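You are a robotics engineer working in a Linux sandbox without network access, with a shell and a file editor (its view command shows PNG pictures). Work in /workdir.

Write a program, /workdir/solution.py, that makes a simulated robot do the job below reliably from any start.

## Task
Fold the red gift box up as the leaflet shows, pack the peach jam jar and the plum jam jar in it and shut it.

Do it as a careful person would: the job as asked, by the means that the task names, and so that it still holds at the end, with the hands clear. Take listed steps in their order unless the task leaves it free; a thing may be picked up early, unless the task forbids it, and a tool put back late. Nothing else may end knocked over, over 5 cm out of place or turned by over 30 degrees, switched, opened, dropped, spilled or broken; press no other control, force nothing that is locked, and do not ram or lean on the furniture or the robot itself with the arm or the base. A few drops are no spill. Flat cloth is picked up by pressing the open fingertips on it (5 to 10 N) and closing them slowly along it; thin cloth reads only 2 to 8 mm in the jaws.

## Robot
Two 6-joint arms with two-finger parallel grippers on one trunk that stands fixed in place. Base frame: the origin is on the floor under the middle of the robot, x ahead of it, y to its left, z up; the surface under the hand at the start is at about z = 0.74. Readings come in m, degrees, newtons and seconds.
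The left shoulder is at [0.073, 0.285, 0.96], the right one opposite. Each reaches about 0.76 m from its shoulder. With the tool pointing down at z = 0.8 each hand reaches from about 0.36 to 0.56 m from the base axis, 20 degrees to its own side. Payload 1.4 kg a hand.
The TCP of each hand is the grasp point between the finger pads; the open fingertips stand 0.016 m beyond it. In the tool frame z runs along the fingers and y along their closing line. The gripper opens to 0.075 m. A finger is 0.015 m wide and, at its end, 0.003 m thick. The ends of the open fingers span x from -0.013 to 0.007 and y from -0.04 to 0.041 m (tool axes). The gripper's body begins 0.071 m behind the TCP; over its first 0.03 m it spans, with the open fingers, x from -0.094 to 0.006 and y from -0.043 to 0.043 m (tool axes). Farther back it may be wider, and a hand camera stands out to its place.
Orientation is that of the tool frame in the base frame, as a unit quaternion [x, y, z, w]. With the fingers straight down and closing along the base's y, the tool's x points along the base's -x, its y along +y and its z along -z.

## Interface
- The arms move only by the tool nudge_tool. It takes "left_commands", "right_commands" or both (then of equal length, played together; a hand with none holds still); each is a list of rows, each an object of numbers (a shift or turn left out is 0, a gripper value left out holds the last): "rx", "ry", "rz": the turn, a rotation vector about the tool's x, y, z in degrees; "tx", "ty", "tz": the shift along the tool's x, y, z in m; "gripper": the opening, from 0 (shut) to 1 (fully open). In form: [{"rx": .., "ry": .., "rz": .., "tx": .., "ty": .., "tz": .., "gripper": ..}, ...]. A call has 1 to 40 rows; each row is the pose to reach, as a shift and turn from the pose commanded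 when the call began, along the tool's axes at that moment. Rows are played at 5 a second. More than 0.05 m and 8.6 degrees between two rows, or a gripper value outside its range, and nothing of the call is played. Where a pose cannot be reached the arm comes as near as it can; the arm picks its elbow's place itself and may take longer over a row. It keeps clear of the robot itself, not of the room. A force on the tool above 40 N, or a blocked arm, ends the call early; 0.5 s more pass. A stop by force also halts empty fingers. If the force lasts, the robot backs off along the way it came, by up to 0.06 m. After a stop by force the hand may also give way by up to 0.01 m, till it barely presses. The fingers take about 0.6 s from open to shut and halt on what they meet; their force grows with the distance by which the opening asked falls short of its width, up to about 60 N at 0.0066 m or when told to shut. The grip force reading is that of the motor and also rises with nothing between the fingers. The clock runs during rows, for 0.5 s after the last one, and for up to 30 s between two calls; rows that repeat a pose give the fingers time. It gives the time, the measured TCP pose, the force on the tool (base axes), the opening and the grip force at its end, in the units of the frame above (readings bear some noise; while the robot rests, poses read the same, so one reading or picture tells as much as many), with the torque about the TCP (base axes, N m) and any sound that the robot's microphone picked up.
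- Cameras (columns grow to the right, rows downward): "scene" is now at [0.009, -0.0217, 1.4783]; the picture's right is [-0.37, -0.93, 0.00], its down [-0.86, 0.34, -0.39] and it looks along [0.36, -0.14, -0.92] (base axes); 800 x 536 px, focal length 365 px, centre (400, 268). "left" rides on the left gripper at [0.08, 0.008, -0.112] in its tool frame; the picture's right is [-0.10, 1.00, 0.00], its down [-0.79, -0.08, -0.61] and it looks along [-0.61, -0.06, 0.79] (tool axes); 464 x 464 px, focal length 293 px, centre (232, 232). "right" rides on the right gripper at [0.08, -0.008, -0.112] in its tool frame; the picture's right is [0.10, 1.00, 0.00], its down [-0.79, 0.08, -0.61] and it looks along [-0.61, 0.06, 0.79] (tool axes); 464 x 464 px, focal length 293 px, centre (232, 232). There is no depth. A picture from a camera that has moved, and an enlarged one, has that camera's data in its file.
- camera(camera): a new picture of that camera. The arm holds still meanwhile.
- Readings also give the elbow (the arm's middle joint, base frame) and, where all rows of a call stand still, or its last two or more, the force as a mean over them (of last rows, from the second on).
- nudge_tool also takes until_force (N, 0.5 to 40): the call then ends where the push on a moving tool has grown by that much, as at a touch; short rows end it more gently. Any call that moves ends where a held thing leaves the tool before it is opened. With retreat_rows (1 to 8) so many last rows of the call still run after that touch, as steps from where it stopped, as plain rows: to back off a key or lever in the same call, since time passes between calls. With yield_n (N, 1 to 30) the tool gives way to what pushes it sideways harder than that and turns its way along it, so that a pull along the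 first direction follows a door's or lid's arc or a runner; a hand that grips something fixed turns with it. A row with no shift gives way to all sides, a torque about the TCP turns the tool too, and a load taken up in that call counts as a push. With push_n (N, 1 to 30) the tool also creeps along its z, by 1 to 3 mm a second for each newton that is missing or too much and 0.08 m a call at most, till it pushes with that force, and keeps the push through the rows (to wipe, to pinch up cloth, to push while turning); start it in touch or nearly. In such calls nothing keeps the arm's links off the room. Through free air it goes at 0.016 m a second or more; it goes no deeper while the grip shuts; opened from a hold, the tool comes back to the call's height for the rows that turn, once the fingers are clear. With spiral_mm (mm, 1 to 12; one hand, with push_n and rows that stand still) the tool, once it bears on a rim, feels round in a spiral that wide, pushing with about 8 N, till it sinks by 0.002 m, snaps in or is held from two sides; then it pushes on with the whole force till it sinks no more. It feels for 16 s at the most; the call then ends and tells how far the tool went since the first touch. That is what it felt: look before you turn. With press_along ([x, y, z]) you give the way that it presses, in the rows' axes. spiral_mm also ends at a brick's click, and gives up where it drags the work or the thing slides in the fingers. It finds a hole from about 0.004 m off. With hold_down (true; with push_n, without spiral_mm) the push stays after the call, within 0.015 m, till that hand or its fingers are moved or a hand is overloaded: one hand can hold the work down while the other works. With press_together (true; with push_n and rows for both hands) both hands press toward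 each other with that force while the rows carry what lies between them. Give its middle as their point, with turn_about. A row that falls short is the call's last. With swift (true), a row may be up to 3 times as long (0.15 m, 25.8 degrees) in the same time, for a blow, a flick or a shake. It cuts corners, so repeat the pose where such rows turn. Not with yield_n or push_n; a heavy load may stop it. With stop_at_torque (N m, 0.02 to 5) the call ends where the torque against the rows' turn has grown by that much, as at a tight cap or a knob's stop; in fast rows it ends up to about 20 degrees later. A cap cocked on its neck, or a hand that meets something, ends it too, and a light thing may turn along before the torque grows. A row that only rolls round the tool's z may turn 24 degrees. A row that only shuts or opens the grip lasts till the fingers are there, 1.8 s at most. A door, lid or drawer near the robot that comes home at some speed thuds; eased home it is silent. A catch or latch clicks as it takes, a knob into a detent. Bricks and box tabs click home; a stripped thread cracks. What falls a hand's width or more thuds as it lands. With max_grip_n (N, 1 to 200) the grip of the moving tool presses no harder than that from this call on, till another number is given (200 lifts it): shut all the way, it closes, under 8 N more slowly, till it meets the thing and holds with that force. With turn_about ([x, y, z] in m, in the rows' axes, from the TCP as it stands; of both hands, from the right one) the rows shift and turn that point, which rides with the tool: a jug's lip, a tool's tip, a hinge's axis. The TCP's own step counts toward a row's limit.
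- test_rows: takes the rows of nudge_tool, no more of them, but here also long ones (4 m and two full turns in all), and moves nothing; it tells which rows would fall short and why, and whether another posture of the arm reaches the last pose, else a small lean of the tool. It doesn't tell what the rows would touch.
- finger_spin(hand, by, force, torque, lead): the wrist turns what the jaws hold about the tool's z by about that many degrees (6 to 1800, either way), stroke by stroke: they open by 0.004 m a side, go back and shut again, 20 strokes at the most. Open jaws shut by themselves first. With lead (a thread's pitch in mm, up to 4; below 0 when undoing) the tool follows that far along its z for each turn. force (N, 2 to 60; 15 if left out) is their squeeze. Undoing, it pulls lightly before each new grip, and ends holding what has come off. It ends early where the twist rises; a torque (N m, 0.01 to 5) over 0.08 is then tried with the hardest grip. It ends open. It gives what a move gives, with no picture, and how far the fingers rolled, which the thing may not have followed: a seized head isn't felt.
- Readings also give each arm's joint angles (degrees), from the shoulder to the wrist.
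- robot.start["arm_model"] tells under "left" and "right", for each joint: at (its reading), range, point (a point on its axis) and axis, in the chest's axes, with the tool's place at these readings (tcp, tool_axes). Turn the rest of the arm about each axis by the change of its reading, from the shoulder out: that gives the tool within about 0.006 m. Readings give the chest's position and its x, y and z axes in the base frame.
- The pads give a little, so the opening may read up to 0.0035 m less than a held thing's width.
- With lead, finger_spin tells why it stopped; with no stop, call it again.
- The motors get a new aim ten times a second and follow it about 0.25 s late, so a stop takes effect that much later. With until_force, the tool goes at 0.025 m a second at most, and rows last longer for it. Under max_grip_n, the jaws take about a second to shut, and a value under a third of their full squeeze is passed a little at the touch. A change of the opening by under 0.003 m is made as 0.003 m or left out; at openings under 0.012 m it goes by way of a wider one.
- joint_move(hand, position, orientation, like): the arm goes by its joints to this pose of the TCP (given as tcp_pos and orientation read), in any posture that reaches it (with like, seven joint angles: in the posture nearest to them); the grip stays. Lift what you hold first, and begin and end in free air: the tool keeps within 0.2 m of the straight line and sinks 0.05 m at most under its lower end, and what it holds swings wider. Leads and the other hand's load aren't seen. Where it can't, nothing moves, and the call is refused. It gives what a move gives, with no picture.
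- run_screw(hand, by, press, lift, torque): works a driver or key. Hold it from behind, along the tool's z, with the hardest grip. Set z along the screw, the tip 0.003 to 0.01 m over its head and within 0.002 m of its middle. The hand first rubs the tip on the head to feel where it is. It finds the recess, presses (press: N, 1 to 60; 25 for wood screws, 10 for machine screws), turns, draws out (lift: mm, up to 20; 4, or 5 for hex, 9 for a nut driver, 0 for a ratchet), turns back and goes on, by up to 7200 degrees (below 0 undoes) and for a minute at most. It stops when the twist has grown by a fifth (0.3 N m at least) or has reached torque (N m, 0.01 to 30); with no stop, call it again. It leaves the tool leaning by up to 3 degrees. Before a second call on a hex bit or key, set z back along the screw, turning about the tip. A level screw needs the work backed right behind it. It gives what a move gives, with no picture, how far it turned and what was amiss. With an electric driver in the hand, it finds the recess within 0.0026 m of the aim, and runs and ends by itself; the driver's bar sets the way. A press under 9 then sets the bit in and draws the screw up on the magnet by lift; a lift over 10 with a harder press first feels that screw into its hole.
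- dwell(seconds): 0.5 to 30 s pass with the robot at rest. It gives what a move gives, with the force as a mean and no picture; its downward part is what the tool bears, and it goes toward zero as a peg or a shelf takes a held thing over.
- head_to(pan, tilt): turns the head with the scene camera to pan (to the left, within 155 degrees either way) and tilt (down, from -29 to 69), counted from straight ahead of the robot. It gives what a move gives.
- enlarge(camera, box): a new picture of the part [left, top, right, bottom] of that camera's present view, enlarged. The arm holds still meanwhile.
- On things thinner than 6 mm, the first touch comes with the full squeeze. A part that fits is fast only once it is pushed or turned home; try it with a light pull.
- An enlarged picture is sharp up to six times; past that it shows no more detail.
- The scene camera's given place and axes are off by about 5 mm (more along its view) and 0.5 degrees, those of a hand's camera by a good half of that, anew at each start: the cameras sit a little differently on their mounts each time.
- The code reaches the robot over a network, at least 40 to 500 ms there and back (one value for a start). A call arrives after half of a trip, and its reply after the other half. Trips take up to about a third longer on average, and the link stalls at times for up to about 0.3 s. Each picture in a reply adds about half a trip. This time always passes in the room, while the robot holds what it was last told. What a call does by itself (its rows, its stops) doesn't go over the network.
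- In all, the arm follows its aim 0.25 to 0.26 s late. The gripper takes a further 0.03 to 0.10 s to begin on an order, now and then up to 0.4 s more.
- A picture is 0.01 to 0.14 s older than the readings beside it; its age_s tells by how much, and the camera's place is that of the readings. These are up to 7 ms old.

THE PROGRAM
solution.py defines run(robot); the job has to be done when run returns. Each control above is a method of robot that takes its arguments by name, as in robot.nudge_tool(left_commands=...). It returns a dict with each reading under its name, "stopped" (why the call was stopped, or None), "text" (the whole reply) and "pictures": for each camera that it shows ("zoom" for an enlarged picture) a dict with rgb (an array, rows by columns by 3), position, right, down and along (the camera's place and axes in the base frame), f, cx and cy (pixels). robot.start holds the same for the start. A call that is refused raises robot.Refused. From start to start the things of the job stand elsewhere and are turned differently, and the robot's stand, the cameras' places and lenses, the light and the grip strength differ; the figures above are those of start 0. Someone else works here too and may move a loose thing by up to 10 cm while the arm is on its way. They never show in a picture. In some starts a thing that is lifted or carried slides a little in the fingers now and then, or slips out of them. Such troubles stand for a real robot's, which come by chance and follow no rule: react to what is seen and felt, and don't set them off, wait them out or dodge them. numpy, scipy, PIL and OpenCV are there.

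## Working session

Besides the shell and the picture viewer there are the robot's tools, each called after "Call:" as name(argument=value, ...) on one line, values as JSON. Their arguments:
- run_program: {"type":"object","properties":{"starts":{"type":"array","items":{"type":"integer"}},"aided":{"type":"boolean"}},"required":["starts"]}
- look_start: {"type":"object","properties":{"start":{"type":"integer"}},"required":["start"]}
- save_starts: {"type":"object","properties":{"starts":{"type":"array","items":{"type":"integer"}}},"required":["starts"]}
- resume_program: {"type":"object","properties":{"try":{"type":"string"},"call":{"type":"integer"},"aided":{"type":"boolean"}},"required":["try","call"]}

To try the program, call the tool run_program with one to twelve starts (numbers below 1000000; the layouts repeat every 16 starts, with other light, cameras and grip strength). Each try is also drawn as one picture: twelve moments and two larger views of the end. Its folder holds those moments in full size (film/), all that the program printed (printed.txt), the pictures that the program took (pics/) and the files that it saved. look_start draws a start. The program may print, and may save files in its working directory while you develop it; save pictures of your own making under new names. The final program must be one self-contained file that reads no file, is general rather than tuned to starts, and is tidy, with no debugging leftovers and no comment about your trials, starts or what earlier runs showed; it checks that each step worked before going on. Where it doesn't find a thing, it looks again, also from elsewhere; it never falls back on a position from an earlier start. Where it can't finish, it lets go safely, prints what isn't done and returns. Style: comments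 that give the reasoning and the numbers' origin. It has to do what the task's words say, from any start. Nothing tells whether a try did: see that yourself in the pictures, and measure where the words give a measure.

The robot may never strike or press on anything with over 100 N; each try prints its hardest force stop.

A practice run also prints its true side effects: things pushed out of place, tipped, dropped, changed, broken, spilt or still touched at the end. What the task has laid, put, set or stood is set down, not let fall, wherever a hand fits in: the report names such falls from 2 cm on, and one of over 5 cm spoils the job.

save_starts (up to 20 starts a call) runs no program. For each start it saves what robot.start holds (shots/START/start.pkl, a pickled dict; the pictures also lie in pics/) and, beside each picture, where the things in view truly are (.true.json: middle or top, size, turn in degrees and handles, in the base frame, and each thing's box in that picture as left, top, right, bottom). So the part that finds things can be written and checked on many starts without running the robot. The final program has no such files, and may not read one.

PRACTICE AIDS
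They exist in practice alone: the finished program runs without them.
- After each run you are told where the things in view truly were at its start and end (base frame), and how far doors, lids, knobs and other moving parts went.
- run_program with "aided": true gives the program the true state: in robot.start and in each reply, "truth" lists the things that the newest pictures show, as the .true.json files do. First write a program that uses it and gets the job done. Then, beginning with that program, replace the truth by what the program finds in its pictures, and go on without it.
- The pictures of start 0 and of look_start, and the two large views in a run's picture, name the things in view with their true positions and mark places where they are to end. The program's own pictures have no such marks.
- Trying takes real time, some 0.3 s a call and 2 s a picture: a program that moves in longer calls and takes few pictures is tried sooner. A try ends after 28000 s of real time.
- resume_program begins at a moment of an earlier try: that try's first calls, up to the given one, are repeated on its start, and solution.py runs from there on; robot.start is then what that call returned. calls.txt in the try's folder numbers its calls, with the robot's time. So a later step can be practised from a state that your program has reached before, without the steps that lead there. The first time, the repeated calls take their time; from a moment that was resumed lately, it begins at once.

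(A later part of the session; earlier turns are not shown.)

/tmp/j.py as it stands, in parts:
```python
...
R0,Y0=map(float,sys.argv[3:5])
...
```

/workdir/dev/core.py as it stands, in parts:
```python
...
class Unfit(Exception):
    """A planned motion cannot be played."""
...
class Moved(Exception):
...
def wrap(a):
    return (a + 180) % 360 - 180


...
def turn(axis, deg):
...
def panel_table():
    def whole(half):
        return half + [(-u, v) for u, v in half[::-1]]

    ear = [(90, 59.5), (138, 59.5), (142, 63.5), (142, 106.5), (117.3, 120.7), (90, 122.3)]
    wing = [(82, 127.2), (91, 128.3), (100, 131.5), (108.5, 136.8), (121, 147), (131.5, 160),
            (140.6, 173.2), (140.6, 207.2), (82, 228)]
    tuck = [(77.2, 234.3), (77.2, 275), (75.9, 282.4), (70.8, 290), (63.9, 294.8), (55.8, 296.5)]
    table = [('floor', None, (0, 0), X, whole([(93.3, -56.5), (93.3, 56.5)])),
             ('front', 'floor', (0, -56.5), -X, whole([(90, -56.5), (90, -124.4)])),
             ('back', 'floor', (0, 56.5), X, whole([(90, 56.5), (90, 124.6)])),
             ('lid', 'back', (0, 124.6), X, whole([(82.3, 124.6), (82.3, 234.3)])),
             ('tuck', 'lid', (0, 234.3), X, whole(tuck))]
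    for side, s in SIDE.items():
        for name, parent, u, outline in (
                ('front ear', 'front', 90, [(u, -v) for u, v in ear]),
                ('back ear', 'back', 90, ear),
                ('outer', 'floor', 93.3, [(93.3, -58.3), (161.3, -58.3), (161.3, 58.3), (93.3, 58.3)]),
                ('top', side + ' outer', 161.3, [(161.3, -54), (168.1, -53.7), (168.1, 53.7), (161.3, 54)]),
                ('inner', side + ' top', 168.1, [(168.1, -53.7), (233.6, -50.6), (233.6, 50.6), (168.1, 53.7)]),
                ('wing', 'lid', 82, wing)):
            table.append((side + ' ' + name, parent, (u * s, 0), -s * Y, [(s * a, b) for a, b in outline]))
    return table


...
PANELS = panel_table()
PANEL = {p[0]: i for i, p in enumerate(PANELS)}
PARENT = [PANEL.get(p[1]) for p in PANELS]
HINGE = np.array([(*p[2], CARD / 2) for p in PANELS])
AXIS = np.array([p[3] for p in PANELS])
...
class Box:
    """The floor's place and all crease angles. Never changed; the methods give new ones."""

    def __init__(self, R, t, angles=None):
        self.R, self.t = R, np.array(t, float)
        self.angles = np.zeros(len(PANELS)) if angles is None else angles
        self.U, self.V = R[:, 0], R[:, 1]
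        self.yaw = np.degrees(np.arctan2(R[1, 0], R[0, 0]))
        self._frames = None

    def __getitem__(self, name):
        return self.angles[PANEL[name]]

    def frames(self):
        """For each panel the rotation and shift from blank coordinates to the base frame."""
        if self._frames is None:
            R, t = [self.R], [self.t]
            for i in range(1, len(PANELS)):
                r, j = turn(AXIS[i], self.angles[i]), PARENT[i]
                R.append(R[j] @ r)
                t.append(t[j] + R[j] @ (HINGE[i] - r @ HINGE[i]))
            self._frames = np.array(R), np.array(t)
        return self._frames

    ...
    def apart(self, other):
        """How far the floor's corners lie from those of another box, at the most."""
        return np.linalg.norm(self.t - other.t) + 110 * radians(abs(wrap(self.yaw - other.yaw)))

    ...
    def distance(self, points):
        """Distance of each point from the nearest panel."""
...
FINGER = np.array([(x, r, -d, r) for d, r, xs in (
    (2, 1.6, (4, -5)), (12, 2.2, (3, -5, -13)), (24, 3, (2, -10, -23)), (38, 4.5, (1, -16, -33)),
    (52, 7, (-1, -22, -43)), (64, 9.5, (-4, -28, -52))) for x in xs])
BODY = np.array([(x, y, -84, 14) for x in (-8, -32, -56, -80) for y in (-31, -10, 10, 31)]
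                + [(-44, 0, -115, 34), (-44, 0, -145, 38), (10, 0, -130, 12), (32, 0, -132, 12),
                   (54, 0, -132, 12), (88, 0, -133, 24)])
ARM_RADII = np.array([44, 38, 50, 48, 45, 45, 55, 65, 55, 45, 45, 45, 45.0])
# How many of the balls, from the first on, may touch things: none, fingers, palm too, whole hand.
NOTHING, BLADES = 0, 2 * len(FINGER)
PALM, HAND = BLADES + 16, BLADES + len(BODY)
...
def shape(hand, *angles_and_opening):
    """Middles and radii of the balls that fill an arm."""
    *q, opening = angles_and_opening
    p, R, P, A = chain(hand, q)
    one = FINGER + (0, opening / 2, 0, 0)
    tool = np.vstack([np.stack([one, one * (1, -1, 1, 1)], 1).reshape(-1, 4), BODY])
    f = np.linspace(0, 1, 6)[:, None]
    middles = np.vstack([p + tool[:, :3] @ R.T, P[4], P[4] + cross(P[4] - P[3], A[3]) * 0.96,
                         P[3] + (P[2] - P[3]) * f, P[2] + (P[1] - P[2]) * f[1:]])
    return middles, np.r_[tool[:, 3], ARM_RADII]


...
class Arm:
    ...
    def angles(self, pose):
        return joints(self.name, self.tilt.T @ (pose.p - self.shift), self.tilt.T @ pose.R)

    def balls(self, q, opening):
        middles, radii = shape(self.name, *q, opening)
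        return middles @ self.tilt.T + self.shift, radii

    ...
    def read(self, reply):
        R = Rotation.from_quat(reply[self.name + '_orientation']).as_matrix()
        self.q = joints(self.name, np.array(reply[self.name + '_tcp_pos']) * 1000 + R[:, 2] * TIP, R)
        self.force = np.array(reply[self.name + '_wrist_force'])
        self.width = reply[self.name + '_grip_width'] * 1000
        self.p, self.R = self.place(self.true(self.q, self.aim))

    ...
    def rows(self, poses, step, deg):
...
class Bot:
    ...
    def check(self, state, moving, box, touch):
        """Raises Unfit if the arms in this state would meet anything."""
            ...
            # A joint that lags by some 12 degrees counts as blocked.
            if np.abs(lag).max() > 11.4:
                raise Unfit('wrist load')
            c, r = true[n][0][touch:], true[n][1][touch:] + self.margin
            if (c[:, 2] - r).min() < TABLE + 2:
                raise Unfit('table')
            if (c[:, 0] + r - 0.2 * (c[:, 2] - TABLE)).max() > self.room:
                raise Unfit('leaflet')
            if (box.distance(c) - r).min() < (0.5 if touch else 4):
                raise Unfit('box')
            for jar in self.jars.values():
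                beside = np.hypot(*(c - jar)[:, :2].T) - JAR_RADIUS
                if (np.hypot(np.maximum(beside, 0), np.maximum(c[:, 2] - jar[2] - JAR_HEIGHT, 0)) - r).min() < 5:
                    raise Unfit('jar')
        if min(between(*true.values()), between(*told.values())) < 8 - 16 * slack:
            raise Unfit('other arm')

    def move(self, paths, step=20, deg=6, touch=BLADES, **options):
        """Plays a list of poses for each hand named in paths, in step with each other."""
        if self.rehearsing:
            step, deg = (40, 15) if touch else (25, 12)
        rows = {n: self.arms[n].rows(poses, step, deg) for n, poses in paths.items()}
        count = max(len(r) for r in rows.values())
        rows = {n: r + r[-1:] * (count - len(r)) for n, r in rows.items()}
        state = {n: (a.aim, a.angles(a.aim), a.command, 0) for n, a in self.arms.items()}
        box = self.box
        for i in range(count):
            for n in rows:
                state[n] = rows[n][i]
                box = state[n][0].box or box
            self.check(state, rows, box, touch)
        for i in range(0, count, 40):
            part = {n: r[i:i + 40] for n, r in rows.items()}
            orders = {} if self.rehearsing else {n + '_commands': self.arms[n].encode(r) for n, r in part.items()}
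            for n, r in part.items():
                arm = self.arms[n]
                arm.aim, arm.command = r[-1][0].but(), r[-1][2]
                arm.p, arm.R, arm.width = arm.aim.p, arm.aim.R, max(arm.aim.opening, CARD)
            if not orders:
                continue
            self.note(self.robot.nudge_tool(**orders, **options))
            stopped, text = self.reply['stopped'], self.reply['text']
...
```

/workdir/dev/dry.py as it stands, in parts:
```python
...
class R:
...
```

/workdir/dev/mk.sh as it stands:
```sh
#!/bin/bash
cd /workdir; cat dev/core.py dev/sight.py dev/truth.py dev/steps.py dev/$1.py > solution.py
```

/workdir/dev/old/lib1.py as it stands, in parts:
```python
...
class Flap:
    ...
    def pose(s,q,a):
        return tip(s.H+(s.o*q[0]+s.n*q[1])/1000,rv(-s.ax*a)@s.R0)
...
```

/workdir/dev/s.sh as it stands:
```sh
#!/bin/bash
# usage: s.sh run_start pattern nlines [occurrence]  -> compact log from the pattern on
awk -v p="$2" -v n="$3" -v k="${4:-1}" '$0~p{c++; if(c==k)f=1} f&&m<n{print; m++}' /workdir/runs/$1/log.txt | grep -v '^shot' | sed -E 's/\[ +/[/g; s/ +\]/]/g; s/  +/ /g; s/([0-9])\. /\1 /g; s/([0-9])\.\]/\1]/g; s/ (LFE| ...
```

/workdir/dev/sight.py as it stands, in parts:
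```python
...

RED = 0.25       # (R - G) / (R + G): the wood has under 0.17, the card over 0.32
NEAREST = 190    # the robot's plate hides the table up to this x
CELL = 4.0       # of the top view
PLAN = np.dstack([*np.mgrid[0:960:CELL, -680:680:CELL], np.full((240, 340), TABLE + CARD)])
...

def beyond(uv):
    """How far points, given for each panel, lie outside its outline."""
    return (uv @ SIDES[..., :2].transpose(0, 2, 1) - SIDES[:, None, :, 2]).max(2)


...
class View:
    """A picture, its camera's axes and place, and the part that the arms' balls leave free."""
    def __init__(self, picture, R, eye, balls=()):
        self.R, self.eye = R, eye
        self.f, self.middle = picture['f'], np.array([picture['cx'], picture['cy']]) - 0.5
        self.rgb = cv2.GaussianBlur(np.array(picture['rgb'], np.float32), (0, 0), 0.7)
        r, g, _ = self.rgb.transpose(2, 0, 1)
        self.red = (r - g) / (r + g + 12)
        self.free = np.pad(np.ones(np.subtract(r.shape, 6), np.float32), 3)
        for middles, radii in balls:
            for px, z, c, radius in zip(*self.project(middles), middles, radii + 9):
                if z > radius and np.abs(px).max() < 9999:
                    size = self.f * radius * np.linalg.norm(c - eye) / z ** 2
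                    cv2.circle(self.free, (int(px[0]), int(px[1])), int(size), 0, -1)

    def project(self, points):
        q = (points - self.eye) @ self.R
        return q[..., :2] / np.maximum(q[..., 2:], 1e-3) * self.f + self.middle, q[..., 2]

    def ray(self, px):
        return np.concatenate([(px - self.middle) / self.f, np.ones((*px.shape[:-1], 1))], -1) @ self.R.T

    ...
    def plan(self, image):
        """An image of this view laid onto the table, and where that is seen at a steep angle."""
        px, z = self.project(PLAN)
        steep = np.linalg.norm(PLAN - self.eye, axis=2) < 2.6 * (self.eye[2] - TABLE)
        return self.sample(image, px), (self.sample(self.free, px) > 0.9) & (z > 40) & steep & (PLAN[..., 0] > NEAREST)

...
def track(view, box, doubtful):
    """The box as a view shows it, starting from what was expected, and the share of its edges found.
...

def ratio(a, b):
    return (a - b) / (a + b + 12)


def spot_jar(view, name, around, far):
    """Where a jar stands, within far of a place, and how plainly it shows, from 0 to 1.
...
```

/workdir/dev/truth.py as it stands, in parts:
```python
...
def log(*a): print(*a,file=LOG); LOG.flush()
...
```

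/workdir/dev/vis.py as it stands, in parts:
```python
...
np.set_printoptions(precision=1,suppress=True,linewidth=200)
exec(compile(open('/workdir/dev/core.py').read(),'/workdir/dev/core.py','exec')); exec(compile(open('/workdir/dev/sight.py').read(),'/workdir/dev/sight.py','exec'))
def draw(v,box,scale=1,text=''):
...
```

```bash
cd /workdir; ls runs/059_start1 runs/059_start1/film; sed -n '140,150p' runs/059_start1/calls.txt | cut -c1-250; cat dev/dry.py; cat dev/dryall.sh
```

```text
runs/059_start1:
calls.txt
ck
data
film
film.png
log.txt
pics
printed.txt
solution.py

runs/059_start1/film:
00_0s.png
01_11s.png
02_52s.png
03_76s.png
04_103s.png
05_135s.png
06_190s.png
07_218s.png
08_264s.png
09_329s.png
10_405s.png
11_410s.png
140 260.4 s joint_move
141 260.5 s enlarge
142 264.2 s camera
143 270.3 s nudge_tool
144 270.4 s enlarge
145 276.7 s nudge_tool
146 280.9 s nudge_tool
147 283.5 s nudge_tool
148 289.4 s nudge_tool
149 292.1 s nudge_tool
150 297.0 s nudge_tool
import sys,pickle,json,os,collections,traceback,time,numpy as np
src=open('/workdir/solution.py').read(); os.makedirs(f'/tmp/d{os.getpid()}'); os.chdir(f'/tmp/d{os.getpid()}'); G={}; exec(compile(src,'/workdir/solution.py','exec'),G); G['DRY']=True
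N=os.environ['ST']=sys.argv[1] if len(sys.argv)==2 else '2'
st=pickle.load(open(f'/workdir/shots/{N}/start.pkl','rb')); st['truth']=list({t['name']:t for f in('scene','left','right') for t in json.load(open(f'/workdir/shots/{N}/pics/000_{f}.true.json'))['things']}.values())
if len(sys.argv)>2:
    x,y,a=map(float,sys.argv[1:4]); st['truth'][0].update(centre=[x/1000,y/1000,.741],yaw=a); st['truth']=[t for t in st['truth'] if 'jar' not in t['name']]
class R:
    start=st; rows=0; calls=0
    def nudge_tool(s,**kw):
        for k,v in kw.items():
            if k.endswith('commands'):
                A=np.array([[0]*6]+[[r[c] for c in('tx','ty','tz','rx','ry','rz')] for r in v]); Rt=G['Rotation'].from_rotvec(A[:,3:],degrees=True)
                d=np.linalg.norm(np.diff(A[:,:3],axis=0),axis=1).max(); a=np.degrees((Rt[:-1].inv()*Rt[1:]).magnitude()).max()
                if d>.05 or a>8.6: print('ROW TOO LONG',d,a)
        R.rows+=len(v) if isinstance(v,list) else max(len(x) for x in kw.values() if isinstance(x,list)); R.calls+=1
G['Bot'].note=lambda s,r:None
g=G; Rp=R
st['text']=''; R.Refused=KeyError; R.joint_move=lambda s,**k:None
def survey(b):
    b.box=g['true_state'](); b.room=float(os.environ.get('ROOM',[590,780,720,620,720,760,625,670,750,600,740,710,770,720,690,680][int(N)%16]))
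    b.jars={k.split()[0]:g['gauged'](t) for k,t in g['TRUE'].items() if 'jar' in k}
G['survey']=survey; G['look']=lambda b,*a:None; G['confirm']=lambda b:None; G['find_jars']=lambda b,n:None; G['jarlog']=lambda *a:None
G['hand_view']=lambda b,n:(None,None); G['spot_jar']=lambda v,n,p,f:(p,1)
src_cal=G['calibrate']
class V:
    def search(s,*a): return None
def fakefit(*a): return None,None,np.zeros(1)
G['hand_view']=lambda b,n:(V(),None); G['fit']=fakefit
def shot(b,n,*a): b.arms[n].shots.append(0); G['log']('   no shot ok [] '+n); os.environ.get('SH') and G['log']('shot',n,b.arms[n].command.round(0),b.arms[n].aim.p.round(0))
G['shot']=shot
_tj=G['take_jar']
def take_jar(b,n,name,Rr,h):
    m=b.rehearsing; old=G['JAR_RADIUS']; _go=b.go
    def go(n,poses,**o):
        _go(n,poses,**o)
        if o.get('max_grip_n')==30: b.arms[n].width=54
    b.go=go
    try: return _tj(b,n,name,Rr,h)
    finally: del b.go
G['take_jar']=take_jar
_pj=G['pack_jar']
def pack_jar(b,name,n): _pj(b,name,n); b.packed[name]=31*G['SIDE'][n]
G['pack_jar']=pack_jar
def trouble(b,w,e): raise e
G['trouble']=trouble

if os.environ.get('WHY'):
    old=G['Bot'].check
    def chk(b,state,moving,box,touch):
        try: old(b,state,moving,box,touch)
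        except G['Unfit'] as e:
            fr=[f for f in traceback.extract_stack() if f.filename.endswith('solution.py')]
            if os.environ['WHY'] in [f.name for f in fr]:
                msg=''
                for n in moving:
                    pose,q,cmd,lag=state[n]; c,r=b.arms[n].balls(q,pose.opening); k0=touch
                    if str(e)=='box':
                        d=(box.distance(c)-r)[k0:]; i=d.argmin()+k0; R,t=box.frames(); loc=(c[i]-t[:,None])@R
                        bes=(loc[...,:2]@G['SIDES'][...,:2].transpose(0,2,1)-G['SIDES'][:,None,:,2]).max(2); ab=np.abs(loc[...,2]-1.5)-1.5
                        j=np.hypot(np.maximum(bes,0),np.maximum(ab,0)).argmin()
                        msg+=' %s ball%d %s d=%.1f %s'%(n,i,(pose.R.T@(c[i]-pose.p)).round(0),d.min(),G['PANELS'][j][0])
                    if str(e)=='joint limit': msg+=' %s %s'%(n,cmd.round(0))
                    if str(e)=='table': i=(c[:,2]-r)[k0:].argmin()+k0; msg+=' ball%d z=%.0f'%(i,c[i,2]-r[i]-740)
                    if str(e)=='wrist load': msg+=' %s'%lag.round(0)
                    if str(e)=='own body': c,r=G['shape'](n,*cmd,pose.opening); dd=(np.hypot(np.maximum(c[:-9,0]-158,0),np.maximum(c[:-9,2]-888,0))-.85*r[:-9]); msg+=' ball%d %s %.0f'%(dd.argmin(),c[dd.argmin()].round(0),dd.min())
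                    msg+=' tip %s'%(box.R.T@(pose.p-box.t)).round(0)
                if str(e)=='other arm':
                    (a,ra),(bb,rb)=[G['shape'](n,*state[n][1],state[n][0].opening) for n in state]; D=np.linalg.norm(a[:,None]-bb,axis=2)-ra[:,None]-rb
                    msg+=' balls %s d=%.0f'%(np.unravel_index(D.argmin(),D.shape),D.min())
                print('WHY',b.rehearsing,e,msg,[(f.name,f.lineno) for f in fr if f.name not in('first','run','main','go','move','<lambda>','<module>')][-2:],{k:round(box[k]) for k in G['PANEL'] if 'outer' in k or 'inner' in k or k in('lid','back','tuck') if abs(box[k])>1})
            raise
    G['Bot'].check=chk
t0=time.time()
try: G['run'](R())
except Exception as e: print('Error',repr(e),[f.name for f in traceback.extract_tb(e.__traceback__) if f.name not in('first','<module>')][:8],traceback.extract_tb(e.__traceback__)[-1].lineno)
L=open('log.txt').read().split('\n'); c=collections.Counter()
for l in L:
    if l.startswith('FIT') and ('shoot' in l or 'lambda' in l): continue
    if l.startswith('   no'): c[l.split()[1]+':'+l.split('] ')[-1]]+=1
    else:
        if c and not os.environ.get('Q'): print('    no',dict(c))
        c.clear()
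        print(l[:170])
print('rows',R.rows,'calls',R.calls,'sim~',R.rows*.2+R.calls*.9,'cpu %.0f'%(time.time()-t0))
#!/bin/bash
cd /workdir; export OMP_NUM_THREADS=1
echo ${@:-0 1 2 3 4 5 6 7 8 9 10 11 12 13 14 15} | tr ' ' '\n' | xargs -P2 -I{} sh -c 'python3 dev/dry.py {} > /tmp/dry{}.txt 2>&1'
for s in ${@:-0 1 2 3 4 5 6 7 8 9 10 11 12 13 14 15}; do echo "$s: $(grep '^Error\|TOO LONG' /tmp/dry$s.txt | cut -c1-150) $(grep '^--' /tmp/dry$s.txt | awk '{print $2}' | sed 's/shift_jar_.*/J/; s/calibrate/C/; s/raise_front/F/; s/slide/S/; s/turn_front_ear.*/e/; s/raise_back_ear.*/b/; s/raise_walls/W/; s/pack_jar.*/P/; s/shut_lid.*/L/; s/side1//' | tr -d '\n') $(tail -1 /tmp/dry$s.txt)"; done
```

```bash
cd /workdir
cat > /tmp/a.py <<'EOF'
import glob,cv2,numpy as np
np.set_printoptions(precision=2,suppress=True)
for s in range(12):
    out=[]
    for cam in ('left','right','zoom','scene'):
        fs=sorted(glob.glob(f'runs/059_start{s}/pics/*_{cam}.png'))[1::3][:6]
        W=[];C=[]
        for f in fs:
            im=cv2.GaussianBlur(cv2.imread(f)[...,::-1].astype('f4'),(0,0),1); r,g,b=im.transpose(2,0,1)
            red=(r-g)/(r+g+12); warm=(r-b)/(r+b+12); wood=(red<0.22)&(warm>0.1)&(r>90)
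            w=np.median(im[wood],0); W.append(w/w[1]); n=im*(np.array([1.2,1,.68])/(w/w[1])); r,g,b=n.transpose(2,0,1); red=(r-g)/(r+g+12)
            C.append(np.median(red[(red>.27)&(r>60)]))
        W=np.array(W); out.append('%s %.2f/%.2f~%.2f c%.2f-%.2f'%(cam[0],*np.median(W,0)[[0,2]],np.ptp(W[:,2]),min(C),max(C)))
    print(s,' | '.join(out))
EOF
python3 /tmp/a.py
```

```text
0 l 1.21/0.74~0.02 c0.38-0.42 | r 1.22/0.74~0.02 c0.37-0.38 | z 1.21/0.70~0.03 c0.38-0.38 | s 1.21/0.73~0.00 c0.39-0.40
1 l 1.11/0.76~0.04 c0.36-0.37 | r 1.03/0.80~0.08 c0.28-0.36 | z 1.19/0.73~0.00 c0.37-0.37 | s 1.18/0.74~0.00 c0.37-0.37
2 l 1.23/0.72~0.03 c0.38-0.49 | r 1.24/0.71~0.02 c0.37-0.39 | z 1.34/0.66~0.00 c0.38-0.39 | s 1.24/0.74~0.00 c0.41-0.42
3 l 1.29/0.69~0.09 c0.39-0.44 | r 1.27/0.77~0.18 c0.39-0.43 | z 1.27/0.70~0.00 c0.38-0.39 | s 1.27/0.72~0.00 c0.39-0.40
4 l 1.18/0.73~0.03 c0.35-0.37 | r 1.20/0.76~0.05 c0.37-0.50 | z 1.21/0.73~0.01 c0.37-0.38 | s 1.19/0.75~0.00 c0.38-0.39
5 l 1.19/0.74~0.03 c0.37-0.48 | r 1.20/0.72~0.03 c0.37-0.51 | z 1.20/0.71~0.01 c0.38-0.39 | s 1.17/0.74~0.00 c0.39-0.40
6 l 1.21/0.75~0.02 c0.37-0.50 | r 1.24/0.74~0.07 c0.37-0.39 | z 1.22/0.71~0.01 c0.38-0.38 | s 1.22/0.74~0.00 c0.38-0.39
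7 l 1.21/0.71~0.02 c0.36-0.37 | r 1.25/0.72~0.09 c0.36-0.41 | z 1.25/0.68~0.01 c0.37-0.38 | s 1.18/0.75~0.01 c0.40-0.42
8 l 1.22/0.74~0.03 c0.38-0.50 | r 1.24/0.75~0.04 c0.37-0.49 | z 1.26/0.71~0.00 c0.38-0.39 | s 1.25/0.73~0.00 c0.39-0.40
9 l 1.23/0.73~0.07 c0.39-0.51 | r 1.22/0.71~0.03 c0.37-0.40 | z 1.18/0.71~0.00 c0.37-0.39 | s 1.19/0.71~0.00 c0.38-0.39
10 l 1.23/0.73~0.04 c0.37-0.50 | r 1.22/0.72~0.03 c0.28-0.38 | z 1.22/0.72~0.00 c0.37-0.38 | s 1.20/0.72~0.00 c0.38-0.39
11 l 1.21/0.75~0.03 c0.37-0.39 | r 1.19/0.75~0.04 c0.37-0.49 | z 1.25/0.72~0.00 c0.37-0.38 | s 1.25/0.73~0.00 c0.38-0.39
```

```bash
cd /workdir; cp dev/core.py dev/old/core_059.py; cp dev/sight.py dev/old/sight_059.py; cp dev/steps.py dev/old/steps_059.py
python3 - <<'EOF'
import re
p='dev/sight.py'; s=open(p).read()
old=s[s.index("        self.rgb = cv2.GaussianBlur"):s.index("    def project(self, points):")]
new='''        self.rgb = cv2.GaussianBlur(np.array(picture['rgb'], np.float32), (0, 0), 0.7)
        self.free = np.pad(np.ones(np.subtract(self.rgb.shape[:2], 6), np.float32), 3)
        for middles, radii in balls:
            for px, z, c, radius in zip(*self.project(middles), middles, radii + 9):
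                if z > radius and np.abs(px).max() < 9999:
                    size = self.f * radius * np.linalg.norm(c - eye) / z ** 2
                    cv2.circle(self.free, (int(px[0]), int(px[1])), int(size), 0, -1)
        # The camera's colour cast is taken out by giving the table its usual colour.
        colours, seen = self.plan(self.rgb)
        r, g, b = colours[seen & (PLAN[..., 0] < 580) & (np.abs(PLAN[..., 1]) < 500)].T
        wood = (ratio(r, g) < 0.2) & (ratio(r, b) > 0.08) & (g > 70)
        if wood.sum() > 100:
            self.rgb *= np.float32(WOOD / np.median(np.c_[r, g, b][wood] / g[wood, None], 0))
        self.red = ratio(self.rgb[..., 0], self.rgb[..., 1])

'''
s=s.replace(old,new)
s=s.replace('''RED = 0.25       # (R - G) / (R + G): the wood has under 0.17, the card over 0.32
''','''WOOD = np.array([1.22, 1, 0.72])   # the table's red, green and blue under neutral light
RED = 0.25       # (R - G) / (R + G): the wood has 0.10, the card 0.38
''')
s=s.replace('''def ratio(a, b):
    return (a - b) / (a + b + 12)


''','')
s=s.replace('''def beyond(uv):''','''def ratio(a, b):
    return (a - b) / (a + b + 12)


def beyond(uv):''')
open(p,'w').write(s)
EOF
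cat > dev/ev.py <<'EOF'
# offline evaluation of the tracker on saved looks: ev.py <glob of runs> [mode]
exec(open('/workdir/dev/vis.py').read())
import glob
def load(f):
    d=pickle.load(open(f,'rb')); pic=dict(d['pic'],rgb=cv2.imdecode(d['pic']['rgb'],1)); v=View(pic,d['R'],d['eye']); v.free=cv2.imdecode(d['free'],0).astype('f4')
    return d,v,Box(*d['prior']),Box(*d['true']) if d['true'] else None
def ab(k): return ''.join(w[0] for w in k.split()).upper() if ' ' in k else k
def ang(b): return ' '.join('%s=%.0f'%(ab(k),b[k]) for k in PANEL if abs(b[k])>2.5)
if __name__=='__main__':
    mode=sys.argv[2] if len(sys.argv)>2 else ''; E={}; n=0; t0=time.time()
    for f in sorted(glob.glob('/workdir/runs/%s/data/look*.pkl'%sys.argv[1])):
        d,v,prior,t=load(f)
        if t is None or d['caller']!='look' or prior.apart(t)>140: continue
        db=list(d['doubtful'])
        if mode=='ears': db+=[k for k in PANEL if 'ear' in k and k not in db]
        if mode=='all': db=list(PANEL)[1:]
        got,share=track(v,prior,db); n+=1
        e={k:got[k]-t[k] for k in d['fresh'] if 'top' not in k and 'inner' not in k}
        for k in e: E.setdefault(k,[]).append(e[k])
        E.setdefault('pos',[]).append(got.apart(t))
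        bad={ab(k):'%.0f/%.0f'%(got[k],t[k]) for k,x in e.items() if abs(x)>7}
        if bad or got.apart(t)>5: print(f.split('/')[3][4:],f[-7:-4],'%.2f'%share,(got.t-t.t)[:2],'%.1f'%wrap(got.yaw-t.yaw),bad)
    print(n,'looks %.1fs each'%((time.time()-t0)/n),{ab(k):'%.1f'%np.percentile(np.abs(x),90) for k,x in E.items()})
EOF
export OMP_NUM_THREADS=1; (python3 dev/ev.py '059_start*' ears > /tmp/e1.txt &  python3 dev/ev.py '059_start*' > /tmp/e0.txt; wait); wc -l /tmp/e0.txt /tmp/e1.txt; tail -1 /tmp/e0.txt; cut -c1-130 /tmp/e1.txt | head -70;  tail -1 /tmp/e1.txt
```

```text
  88 /tmp/e0.txt
  79 /tmp/e1.txt
 167 total
284 looks 0.9s each {'tuck': '2.0', 'RW': '4.4', 'lid': '3.4', 'RFE': '13.4', 'front': '15.2', 'RO': '2.9', 'RBE': '5.6', 'back': '17.7', 'pos': '7.9', 'LBE': '8.0', 'LW': '3.1', 'LFE': '5.6', 'LO': '3.4'}
start0 030 0.32 [-6.3 -3. ] -3.8 {'front': '94/83', 'back': '52/23'}
start0 038 0.64 [ 2.2 -1.9] -0.3 {'LFE': '80/89', 'front': '100/82'}
start0 040 0.33 [1.5 0.3] -1.6 {'LFE': '-2/89', 'RFE': '80/89'}
start0 042 0.54 [-2.3 -1.1] -0.0 {'LFE': '5/89', 'RFE': '81/89'}
start0 043 0.57 [-2.2 -1.4] 0.1 {'LFE': '0/89', 'RFE': '0/89'}
start0 045 0.63 [ 2.1 -3.6] -0.2 {'back': '-1/18'}
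start0 047 0.37 [-3.8 -1.6] -0.2 {'LBE': '73/89'}
start0 048 0.67 [ 1.3 -3.2] -0.7 {'back': '0/17'}
start0 050 0.65 [ 0.6 -4.7] -0.0 {'LBE': '70/89', 'front': '100/78'}
start0 052 0.54 [-2.5 -4.4] -0.3 {'tuck': '46/0', 'LW': '10/-0', 'front': '99/77'}
start0 055 0.18 [-34.3 117.5] -5.7 {}
start0 057 0.00 [-78.3 103.1] 30.0 {}
start0 059 0.00 [-90.3  91.1] -9.0 {}
start0 061 0.00 [-102.3   79.1] -6.0 {}
start10 030 0.84 [ 2.8 -0.2] 0.3 {'RFE': '79/90'}
start10 033 0.84 [2.9 0.1] 0.4 {'RFE': '79/90'}
start10 036 0.84 [ 2.9 -0. ] 0.5 {'RFE': '79/90'}
start11 027 0.92 [2.1 0.7] -0.1 {'LBE': '80/90'}
start11 030 0.08 [ 79.9 -38.8] -6.0 {'RFE': '28/90', 'RBE': '30/90'}
start2 025 0.91 [ 2.  -0.6] -0.4 {'LBE': '80/90'}
start2 028 0.11 [  9.4 -24.5] 30.4 {'RBE': '25/90'}
start2 030 0.06 [  9.5 -24.7] 30.6 {'RW': '100/1', 'RBE': '42/90', 'back': '105/90'}
start2 032 0.08 [ 11.8 -26.1] 30.5 {'RW': '105/1', 'RBE': '10/90', 'back': '97/90'}
start2 034 0.09 [ 21.  -27.8] 30.7 {'RO': '100/90', 'RW': '105/1', 'RFE': '8/90', 'RBE': '36/90', 'front': '68/89'}
start2 036 0.09 [ 19.4 -27.3] 30.6 {'RO': '101/90', 'RW': '105/1', 'RFE': '8/90', 'RBE': '35/90', 'front': '68/89'}
start2 038 0.05 [ 21.4 -26.1] 29.5 {'LFE': '77/90', 'RW': '105/1', 'RFE': '102/90', 'LO': '98/90', 'RBE': '37/90', 'front': '61/89
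start3 026 0.35 [-11.6  -2.9] -3.6 {'back': '42/18'}
start3 030 0.36 [-5.1 -3.3] -1.6 {'back': '41/20'}
start3 034 0.41 [-3.1 -2.2] -0.8 {'back': '42/16'}
start3 036 0.64 [ 5.4 -0.9] -0.1 {}
start3 038 0.50 [ 1.1 -9.2] -0.2 {'LBE': '75/83', 'back': '50/22'}
start3 040 0.57 [6.4 0.1] 0.4 {}
start3 042 0.36 [ 1.9 -9.1] -0.0 {'LBE': '75/83', 'LFE': '77/89', 'front': '92/84', 'back': '52/20'}
start3 044 0.58 [ 7.1 -2.1] -0.5 {}
start3 046 0.69 [ 0.8 -1.3] -0.2 {'front': '94/84'}
start3 048 0.59 [6.  0.6] 0.2 {}
start4 023 0.59 [-3.2  0.2] 0.2 {'LFE': '2/89', 'RFE': '2/87'}
start4 025 0.56 [-3.7 -0.2] 0.2 {'LFE': '-32/89', 'RFE': '-22/87'}
start4 027 0.58 [-4.4  0.5] -0.0 {'LFE': '2/89', 'RFE': '-45/87'}
start4 029 0.57 [-5.1  0.3] -0.2 {'LFE': '-35/89', 'RFE': '-28/87'}
start4 031 0.56 [-4.6  0.7] -0.1 {'LFE': '-25/89', 'RFE': '-38/87'}
start4 033 0.58 [-5.2  0.4] -0.3 {'LFE': '-42/89', 'RFE': '-35/87'}
start5 028 0.19 [ 61.6 -38.9] 4.0 {'LBE': '59/86', 'LFE': '1/90', 'RO': '69/90', 'RW': '45/0', 'RBE': '37/90', 'front': '72/88', '
start6 026 0.32 [-5.4 -1.3] -3.1 {'front': '103/86', 'back': '47/18'}
start6 028 0.62 [ 6.5 -0.8] -0.3 {}
start6 030 0.55 [ 1.4 -7. ] -0.0 {'LBE': '86/93', 'LFE': '79/89', 'back': '49/20'}
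start6 034 0.64 [ 1.2 -0.3] -0.3 {'front': '101/86'}
start6 036 0.63 [-0.1 -0.8] 0.3 {'RFE': '81/88'}
start6 038 0.62 [1.7 1. ] 0.1 {'front': '104/86'}
start6 040 0.65 [ 6.1 -1.5] 0.2 {}
start6 044 0.62 [ 0.1 -0.3] -0.1 {'RFE': '79/88'}
start6 046 0.64 [-0.3 -0.5] 0.6 {'LFE': '80/89'}
start7 023 0.36 [4.9 2. ] -1.6 {'LFE': '-1/88', 'RFE': '6/86'}
start7 025 0.44 [10.4  2.3] 0.1 {'LFE': '-27/88', 'RFE': '-35/86'}
start7 027 0.49 [9.  2.7] 0.1 {'LFE': '1/88', 'RFE': '-25/86'}
start7 029 0.51 [6.  2.4] -0.6 {'LFE': '-20/88', 'RFE': '-28/86'}
start7 031 0.61 [3.2 0.1] -0.7 {'LFE': '-2/88', 'RFE': '-0/86'}
start7 033 0.88 [0.1 0.1] -0.6 {'LFE': '-1/88', 'RFE': '-1/86'}
start8 025 0.58 [-4.7 -0.6] 0.0 {'LFE': '2/89', 'RFE': '2/89'}
start8 027 0.60 [-4.8  0.3] -0.8 {'LFE': '0/88', 'RFE': '-25/88'}
start8 029 0.59 [-4.5 -0.1] 0.2 {'LFE': '-28/88', 'RFE': '-38/88'}
start8 031 0.59 [-4.4 -0.4] -0.1 {'LFE': '-38/88', 'RFE': '-32/88'}
start8 033 0.60 [-4.3 -0.3] -0.7 {'LFE': '-22/88', 'RFE': '-35/88'}
start8 035 0.59 [-5.1 -0.9] -0.4 {'LFE': '-38/88', 'RFE': '-30/88'}
start9 008 0.86 [-0.9  0.4] 0.1 {'RFE': '-17/0'}
start9 030 0.67 [4.6 0. ] 0.3 {}
start9 034 0.54 [8.6 2. ] 0.2 {}
start9 036 0.53 [-0.7 -1.6] 0.1 {'front': '99/86', 'back': '38/30'}
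start9 038 0.53 [9.9 0.8] 0.1 {}
start9 040 0.68 [ 0.2 -0.2] 0.5 {'front': '101/86'}
284 looks 1.7s each {'RO': '2.9', 'RW': '4.4', 'lid': '2.9', 'RFE': '64.3', 'tuck': '2.2', 'RBE': '5.2', 'front': '15.2', 'back': '17.7', 'pos': '7.9', 'LBE': '3.3', 'LW': '3.2', 'LFE': '12.4', 'LO': '3.4'}
```

```bash
cd /workdir; python3 - <<'EOF'
p='dev/core.py'; s=open(p).read()
s=s.replace("""    table = [('floor', None, (0, 0), X, whole(""","""    table = [('floor', None, (0, 56.5), -X, whole(""")
s=s.replace('''    """The floor's place and all crease angles. Never changed; the methods give new ones."""''','''    """The floor's place and all crease angles. Never changed; the methods give new ones.

    The floor's own angle is that by which it has tipped up about its back crease.
    """''')
s=s.replace('''            R, t = [self.R], [self.t]
            for i in range(1, len(PANELS)):
                r, j = turn(AXIS[i], self.angles[i]), PARENT[i]
                R.append(R[j] @ r)
                t.append(t[j] + R[j] @ (HINGE[i] - r @ HINGE[i]))
''','''            R, t = [], []
            for axis, hinge, angle, j in zip(AXIS, HINGE, self.angles, PARENT):
                r, (R0, t0) = turn(axis, angle), (self.R, self.t) if j is None else (R[j], t[j])
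                R.append(R0 @ r)
                t.append(t0 + R0 @ (hinge - r @ hinge))
''')
# swept check for free hands
s=s.replace('''            if (box.distance(c) - r).min() < (0.5 if touch else 4):
                raise Unfit('box')
''','''            if (box.distance(c) - r).min() < (0.5 if touch else 3):
                raise Unfit('box')
''')
s=s.replace('''    def move(self, paths, step=20, deg=6, touch=BLADES, **options):''','''    def check_way(self, n, rows):
        """Raises Unfit if a free hand would graze the card between its rows.

        On its way it keeps 10 mm clear; only near its first and last pose may it be closer.
        """
        arm = self.arms[n]
        way = np.array([arm.balls(q, pose.opening)[0][:HAND] for pose, q, *_ in [(arm.aim, arm.angles(arm.aim)), *rows]])
        c = np.concatenate([way[1:] + (way[:-1] - way[1:]) * f for f in (0, 1 / 3, 2 / 3)])
        ends = np.minimum(*(np.linalg.norm(c - way[i], axis=2) for i in (0, -1)))
        gap = self.box.distance(c.reshape(-1, 3)).reshape(ends.shape) - HAND_RADII
        if (gap < np.minimum(ends / 6 - 2, 10)).any():
            raise Unfit('box')

    def move(self, paths, step=20, deg=6, touch=BLADES, **options):''')
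s=s.replace('''            self.check(state, rows, box, touch)
        for i in range(0, count, 40):''','''            self.check(state, rows, box, touch)
        for n in rows if self.rehearsing and not touch else ():
            self.check_way(n, rows[n])
        for i in range(0, count, 40):''')
s=s.replace('''ARM_RADII = np.array(''','''HAND_RADII = np.r_[FINGER[:, 3].repeat(2), BODY[:, 3]]
ARM_RADII = np.array(''')
s=s.replace("return middles, np.r_[tool[:, 3], ARM_RADII]","return middles, np.r_[HAND_RADII, ARM_RADII]")
open(p,'w').write(s)
p='dev/dry.py'; s=open(p).read()
s=s.replace("t0=time.time()\n","""if os.environ.get('LAG'):
    oldc=G['Bot'].check; LAGS={}
    def chk2(b,state,moving,box,touch):
        oldc(b,state,moving,box,touch)
        if not b.rehearsing:
            k='/'.join([f.name for f in traceback.extract_stack() if f.filename.endswith('solution.py') and f.name not in('first','run','main','go','move','<lambda>','<module>','work')][-3:])
            for n in moving:
                l=state[n][3]
                if np.abs(l).max()>np.abs(LAGS.get((k,n),0)).max(): LAGS[k,n]=l
    G['Bot'].check=chk2
t0=time.time()
""",1)
s+="""if os.environ.get('LAG'):
    for k,l in LAGS.items():
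        if np.abs(l).max()>float(os.environ['LAG']): print('LAG',k,l)
"""
open(p,'w').write(s)
EOF
dev/mk.sh all; export OMP_NUM_THREADS=1; for s in 1 10; do (Q=1 LAG=8 python3 dev/dry.py $s | grep -E '^(LAG|Error|rows)' > /tmp/o$s.txt &) ; done; sleep 45; cat /tmp/o1.txt /tmp/o10.txt
```

```text
rows 2677 calls 242 sim~ 753.2 cpu 18
LAG ('raise_back_ear/raise_panel/brace', 'left') [ 0.   6.6  3.8  8.6  1.1 -0. ]
LAG ('raise_panel/lift_edge/braced', 'right') [  2.5  -0.8  -1.3  -6.4 -10.1   2.7]
LAG ('raise_panel/lift_edge/braced', 'left') [ 0.   5.4  2.8  2.  10.8 -2.4]
LAG ('raise_panel/fold_over/braced', 'left') [ 0.   5.4  2.8  2.  10.8 -2.4]
LAG ('raise_front/raise_panel/brace', 'left') [ 0.   5.4  2.8  2.  10.8 -2.4]
LAG ('raise_front/raise_panel/unbrace', 'left') [ 0.   4.   2.1  1.5  8.1 -1.8]
LAG ('raise_walls/roll_side', 'left') [-0.9  5.7  2.7 10.1 -3.8  0. ]
LAG ('raise_walls/roll_side', 'right') [-0.9  5.7  2.7 10.1 -3.8  0. ]
LAG ('second_wing/tuck/steadied', 'right') [ 1.4 -0.1  1.   1.1 -8.4 -1.7]
rows 2681 calls 250 sim~ 761.2 cpu 19
LAG ('raise_front/raise_panel/brace', 'right') [ 0.   7.1  3.7  4.  10.5 -2.4]
LAG ('raise_panel/lift_edge/braced', 'left') [  3.   -0.3  -0.4  -1.8 -11.2   2.7]
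LAG ('raise_panel/lift_edge/braced', 'right') [ 0.   7.1  3.7  4.  10.5 -2.4]
LAG ('raise_panel/fold_over/braced', 'left') [ 0.   5.4  3.2  8.3  1.6 -0. ]
LAG ('raise_panel/fold_over/braced', 'right') [ 0.   7.1  3.7  4.  10.5 -2.4]
LAG ('raise_front/raise_panel/unbrace', 'right') [ 0.   5.9  3.1  3.4  8.7 -2. ]
LAG ('raise_back_ear/raise_panel/brace', 'right') [ 0.   5.4  3.2  8.3  1.6 -0. ]
LAG ('raise_back_ear/raise_panel/brace', 'left') [ 0.   5.4  3.2  8.3  1.6 -0. ]
LAG ('raise_walls/roll_side', 'left') [-0.9  5.7  2.7 10.1 -3.8  0. ]
LAG ('raise_walls/roll_side', 'right') [-0.9  5.7  2.7 10.1 -3.8  0. ]
LAG ('second_wing/tuck/steadied', 'right') [ 1.4 -0.1  1.   1.1 -8.4 -1.7]
```

```bash
cd /workdir; python3 - <<'EOF'
p='dev/dry.py'; s=open(p).read()
s=s.replace("""                if np.abs(l).max()>np.abs(LAGS.get((k,n),0)).max(): LAGS[k,n]=l
""","""                (p0,R0),(p1,R1)=[G['chain'](n,q)[:2] for q in(state[n][2]-l,state[n][2])]; l=np.r_[np.linalg.norm(p1-R1[:,2]*16-p0+R0[:,2]*16),np.linalg.norm(G['rotvec'](R0.T@R1)),l,state[n][2]]
                if np.abs(l[0])>LAGS.get((k,n),[0])[0]: LAGS[k,n]=l
""").replace("if np.abs(l).max()>float(os.environ['LAG']): print('LAG',k,l)","if l[0]>float(os.environ['LAG']): print('LAG',k,l[:2],l[2:8],l[8:].round())")
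open(p,'w').write(s)
EOF
export OMP_NUM_THREADS=1; (ROOM=776 Q=1 LAG=95 python3 dev/dry.py 516 -171 17 | grep -E '^(LAG|Error)' > /tmp/o1.txt; ROOM=776 Q=1 LAG=95 python3 dev/dry.py 545 -166 16 | grep -E '^(LAG|Error)' > /tmp/o2.txt) & (for s in 10 8 4; do echo $s;  Q=1 LAG=95 python3 dev/dry.py $s | grep -E '^(LAG|Error)'; done > /tmp/o10.txt); wait; cat /tmp/o1.txt; echo; cat /tmp/o2.txt /tmp/o10.txt
```

```text
LAG ('raise_back_ear/raise_panel/brace', 'left') [122.3  19. ] [ 0.   6.6  3.8  8.6  1.  -0. ] [ 39.  73.  60.  35.  85. -10.]
LAG ('raise_panel/lift_edge/braced', 'left') [133.   21.6] [ 0.9  6.8  4.1 10.6 -1.1  0.5] [39. 73. 61. 37. 82. -9.]
LAG ('raise_panel/fold_over/braced', 'left') [126.8  20.1] [0.4 6.7 3.9 9.5 0.1 0.2] [39. 73. 60. 36. 84. -9.]
LAG ('raise_back_ear/raise_panel/unbrace', 'left') [102.7  15.9] [ 0.   5.5  3.2  7.2  0.9 -0. ] [ 39.  72.  59.  34.  85. -10.]
LAG ('raise_walls/roll_side', 'left') [101.9  18.9] [-0.9  5.7  2.7 10.1 -3.8  0. ] [ 38.  37. 134. -10. 112.  31.]
LAG ('raise_walls/roll_side', 'right') [101.9  18.9] [-0.9  5.7  2.7 10.1 -3.8  0. ] [ 38.  37. 134. -10. 112.  31.]

LAG ('raise_back_ear/raise_panel/brace', 'left') [126.   19.3] [ 0.   6.8  3.9  8.6  1.2 -0. ] [ 36.  81.  44.  43.  84. -12.]
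LAG ('raise_panel/lift_edge/braced', 'left') [136.9  22. ] [ 0.9  7.1  4.2 10.6 -0.9  0.5] [ 37.  82.  44.  46.  81. -11.]
LAG ('raise_panel/fold_over/braced', 'left') [130.6  20.5] [0.4 6.9 4.  9.5 0.3 0.2] [ 37.  81.  44.  44.  83. -11.]
LAG ('raise_back_ear/raise_panel/unbrace', 'left') [105.8  16.1] [ 0.   5.7  3.3  7.1  1.  -0. ] [ 36.  80.  43.  42.  83. -12.]
LAG ('raise_walls/roll_side', 'left') [101.9  18.9] [-0.9  5.7  2.7 10.1 -3.8  0. ] [ 38.  37. 134. -10. 112.  31.]
LAG ('raise_walls/roll_side', 'right') [101.9  18.9] [-0.9  5.7  2.7 10.1 -3.8  0. ] [ 38.  37. 134. -10. 112.  31.]
10
LAG ('raise_front/raise_panel/brace', 'right') [116.3  17.7] [ 0.   7.1  3.7  4.  10.5 -2.4] [35. 76. 58. 43. 77. 37.]
LAG ('raise_panel/lift_edge/braced', 'left') [99.8 17. ] [ 0.   5.4  3.2  8.3  1.6 -0. ] [ 31.  50. 103.  14.  82. -16.]
LAG ('raise_panel/lift_edge/braced', 'right') [116.3  17.7] [ 0.   7.1  3.7  4.  10.5 -2.4] [35. 76. 58. 43. 77. 37.]
LAG ('raise_panel/fold_over/braced', 'left') [99.8 17. ] [ 0.   5.4  3.2  8.3  1.6 -0. ] [ 31.  50. 103.  14.  82. -16.]
LAG ('raise_panel/fold_over/braced', 'right') [116.3  17.7] [ 0.   7.1  3.7  4.  10.5 -2.4] [35. 76. 58. 43. 77. 37.]
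LAG ('raise_front/raise_panel/unbrace', 'right') [97.4 14.8] [ 0.   5.9  3.1  3.4  8.7 -2. ] [35. 75. 57. 42. 75. 37.]
LAG ('raise_back_ear/raise_panel/brace', 'right') [99.8 17. ] [ 0.   5.4  3.2  8.3  1.6 -0. ] [ 31.  50. 103.  14.  82. -16.]
LAG ('raise_back_ear/raise_panel/brace', 'left') [99.8 17. ] [ 0.   5.4  3.2  8.3  1.6 -0. ] [ 31.  50. 103.  14.  82. -16.]
LAG ('raise_walls/roll_side', 'left') [101.9  18.9] [-0.9  5.7  2.7 10.1 -3.8  0. ] [ 38.  37. 134. -10. 112.  31.]
LAG ('raise_walls/roll_side', 'right') [101.9  18.9] [-0.9  5.7  2.7 10.1 -3.8  0. ] [ 38.  37. 134. -10. 112.  31.]
8
LAG ('raise_front/raise_panel/brace', 'right') [106.7  17.3] [ 0.   6.5  3.5  4.4 10.4 -2.4] [37. 64. 81. 31. 78. 38.]
LAG ('raise_panel/lift_edge/braced', 'left') [99.8 17. ] [ 0.   5.4  3.2  8.3  1.6 -0. ] [ 31.  50. 103.  14.  82. -16.]
LAG ('raise_panel/lift_edge/braced', 'right') [106.7  17.3] [ 0.   6.5  3.5  4.4 10.4 -2.4] [37. 64. 81. 31. 78. 38.]
LAG ('raise_panel/fold_over/braced', 'left') [99.8 17. ] [ 0.   5.4  3.2  8.3  1.6 -0. ] [ 31.  50. 103.  14.  82. -16.]
LAG ('raise_panel/fold_over/braced', 'right') [106.7  17.3] [ 0.   6.5  3.5  4.4 10.4 -2.4] [37. 64. 81. 31. 78. 38.]
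LAG ('raise_back_ear/raise_panel/brace', 'right') [99.8 17. ] [ 0.   5.4  3.2  8.3  1.6 -0. ] [ 31.  50. 103.  14.  82. -16.]
LAG ('raise_back_ear/raise_panel/brace', 'left') [99.8 17. ] [ 0.   5.4  3.2  8.3  1.6 -0. ] [ 31.  50. 103.  14.  82. -16.]
LAG ('raise_walls/roll_side', 'left') [101.9  18.9] [-0.9  5.7  2.7 10.1 -3.8  0. ] [ 38.  37. 134. -10. 112.  31.]
LAG ('raise_walls/roll_side', 'right') [101.9  18.9] [-0.9  5.7  2.7 10.1 -3.8  0. ] [ 38.  37. 134. -10. 112.  31.]
4
LAG ('raise_panel/lift_edge/braced', 'right') [99.8 17. ] [ 0.   5.4  3.2  8.3  1.6 -0. ] [ 31.  50. 103.  14.  82. -16.]
LAG ('raise_panel/lift_edge/braced', 'left') [99.8 17. ] [ 0.   5.4  3.2  8.3  1.6 -0. ] [ 31.  50. 103.  14.  82. -16.]
LAG ('raise_panel/fold_over/braced', 'right') [99.8 17. ] [ 0.   5.4  3.2  8.3  1.6 -0. ] [ 31.  50. 103.  14.  82. -16.]
LAG ('raise_panel/fold_over/braced', 'left') [99.8 17. ] [ 0.   5.4  3.2  8.3  1.6 -0. ] [ 31.  50. 103.  14.  82. -16.]
LAG ('raise_back_ear/raise_panel/brace', 'right') [99.8 17. ] [ 0.   5.4  3.2  8.3  1.6 -0. ] [ 31.  50. 103.  14.  82. -16.]
LAG ('raise_back_ear/raise_panel/brace', 'left') [99.8 17. ] [ 0.   5.4  3.2  8.3  1.6 -0. ] [ 31.  50. 103.  14.  82. -16.]
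LAG ('raise_walls/roll_side', 'left') [101.9  18.9] [-0.9  5.7  2.7 10.1 -3.8  0. ] [ 38.  37. 134. -10. 112.  31.]
LAG ('raise_walls/roll_side', 'right') [101.9  18.9] [-0.9  5.7  2.7 10.1 -3.8  0. ] [ 38.  37. 134. -10. 112.  31.]
```

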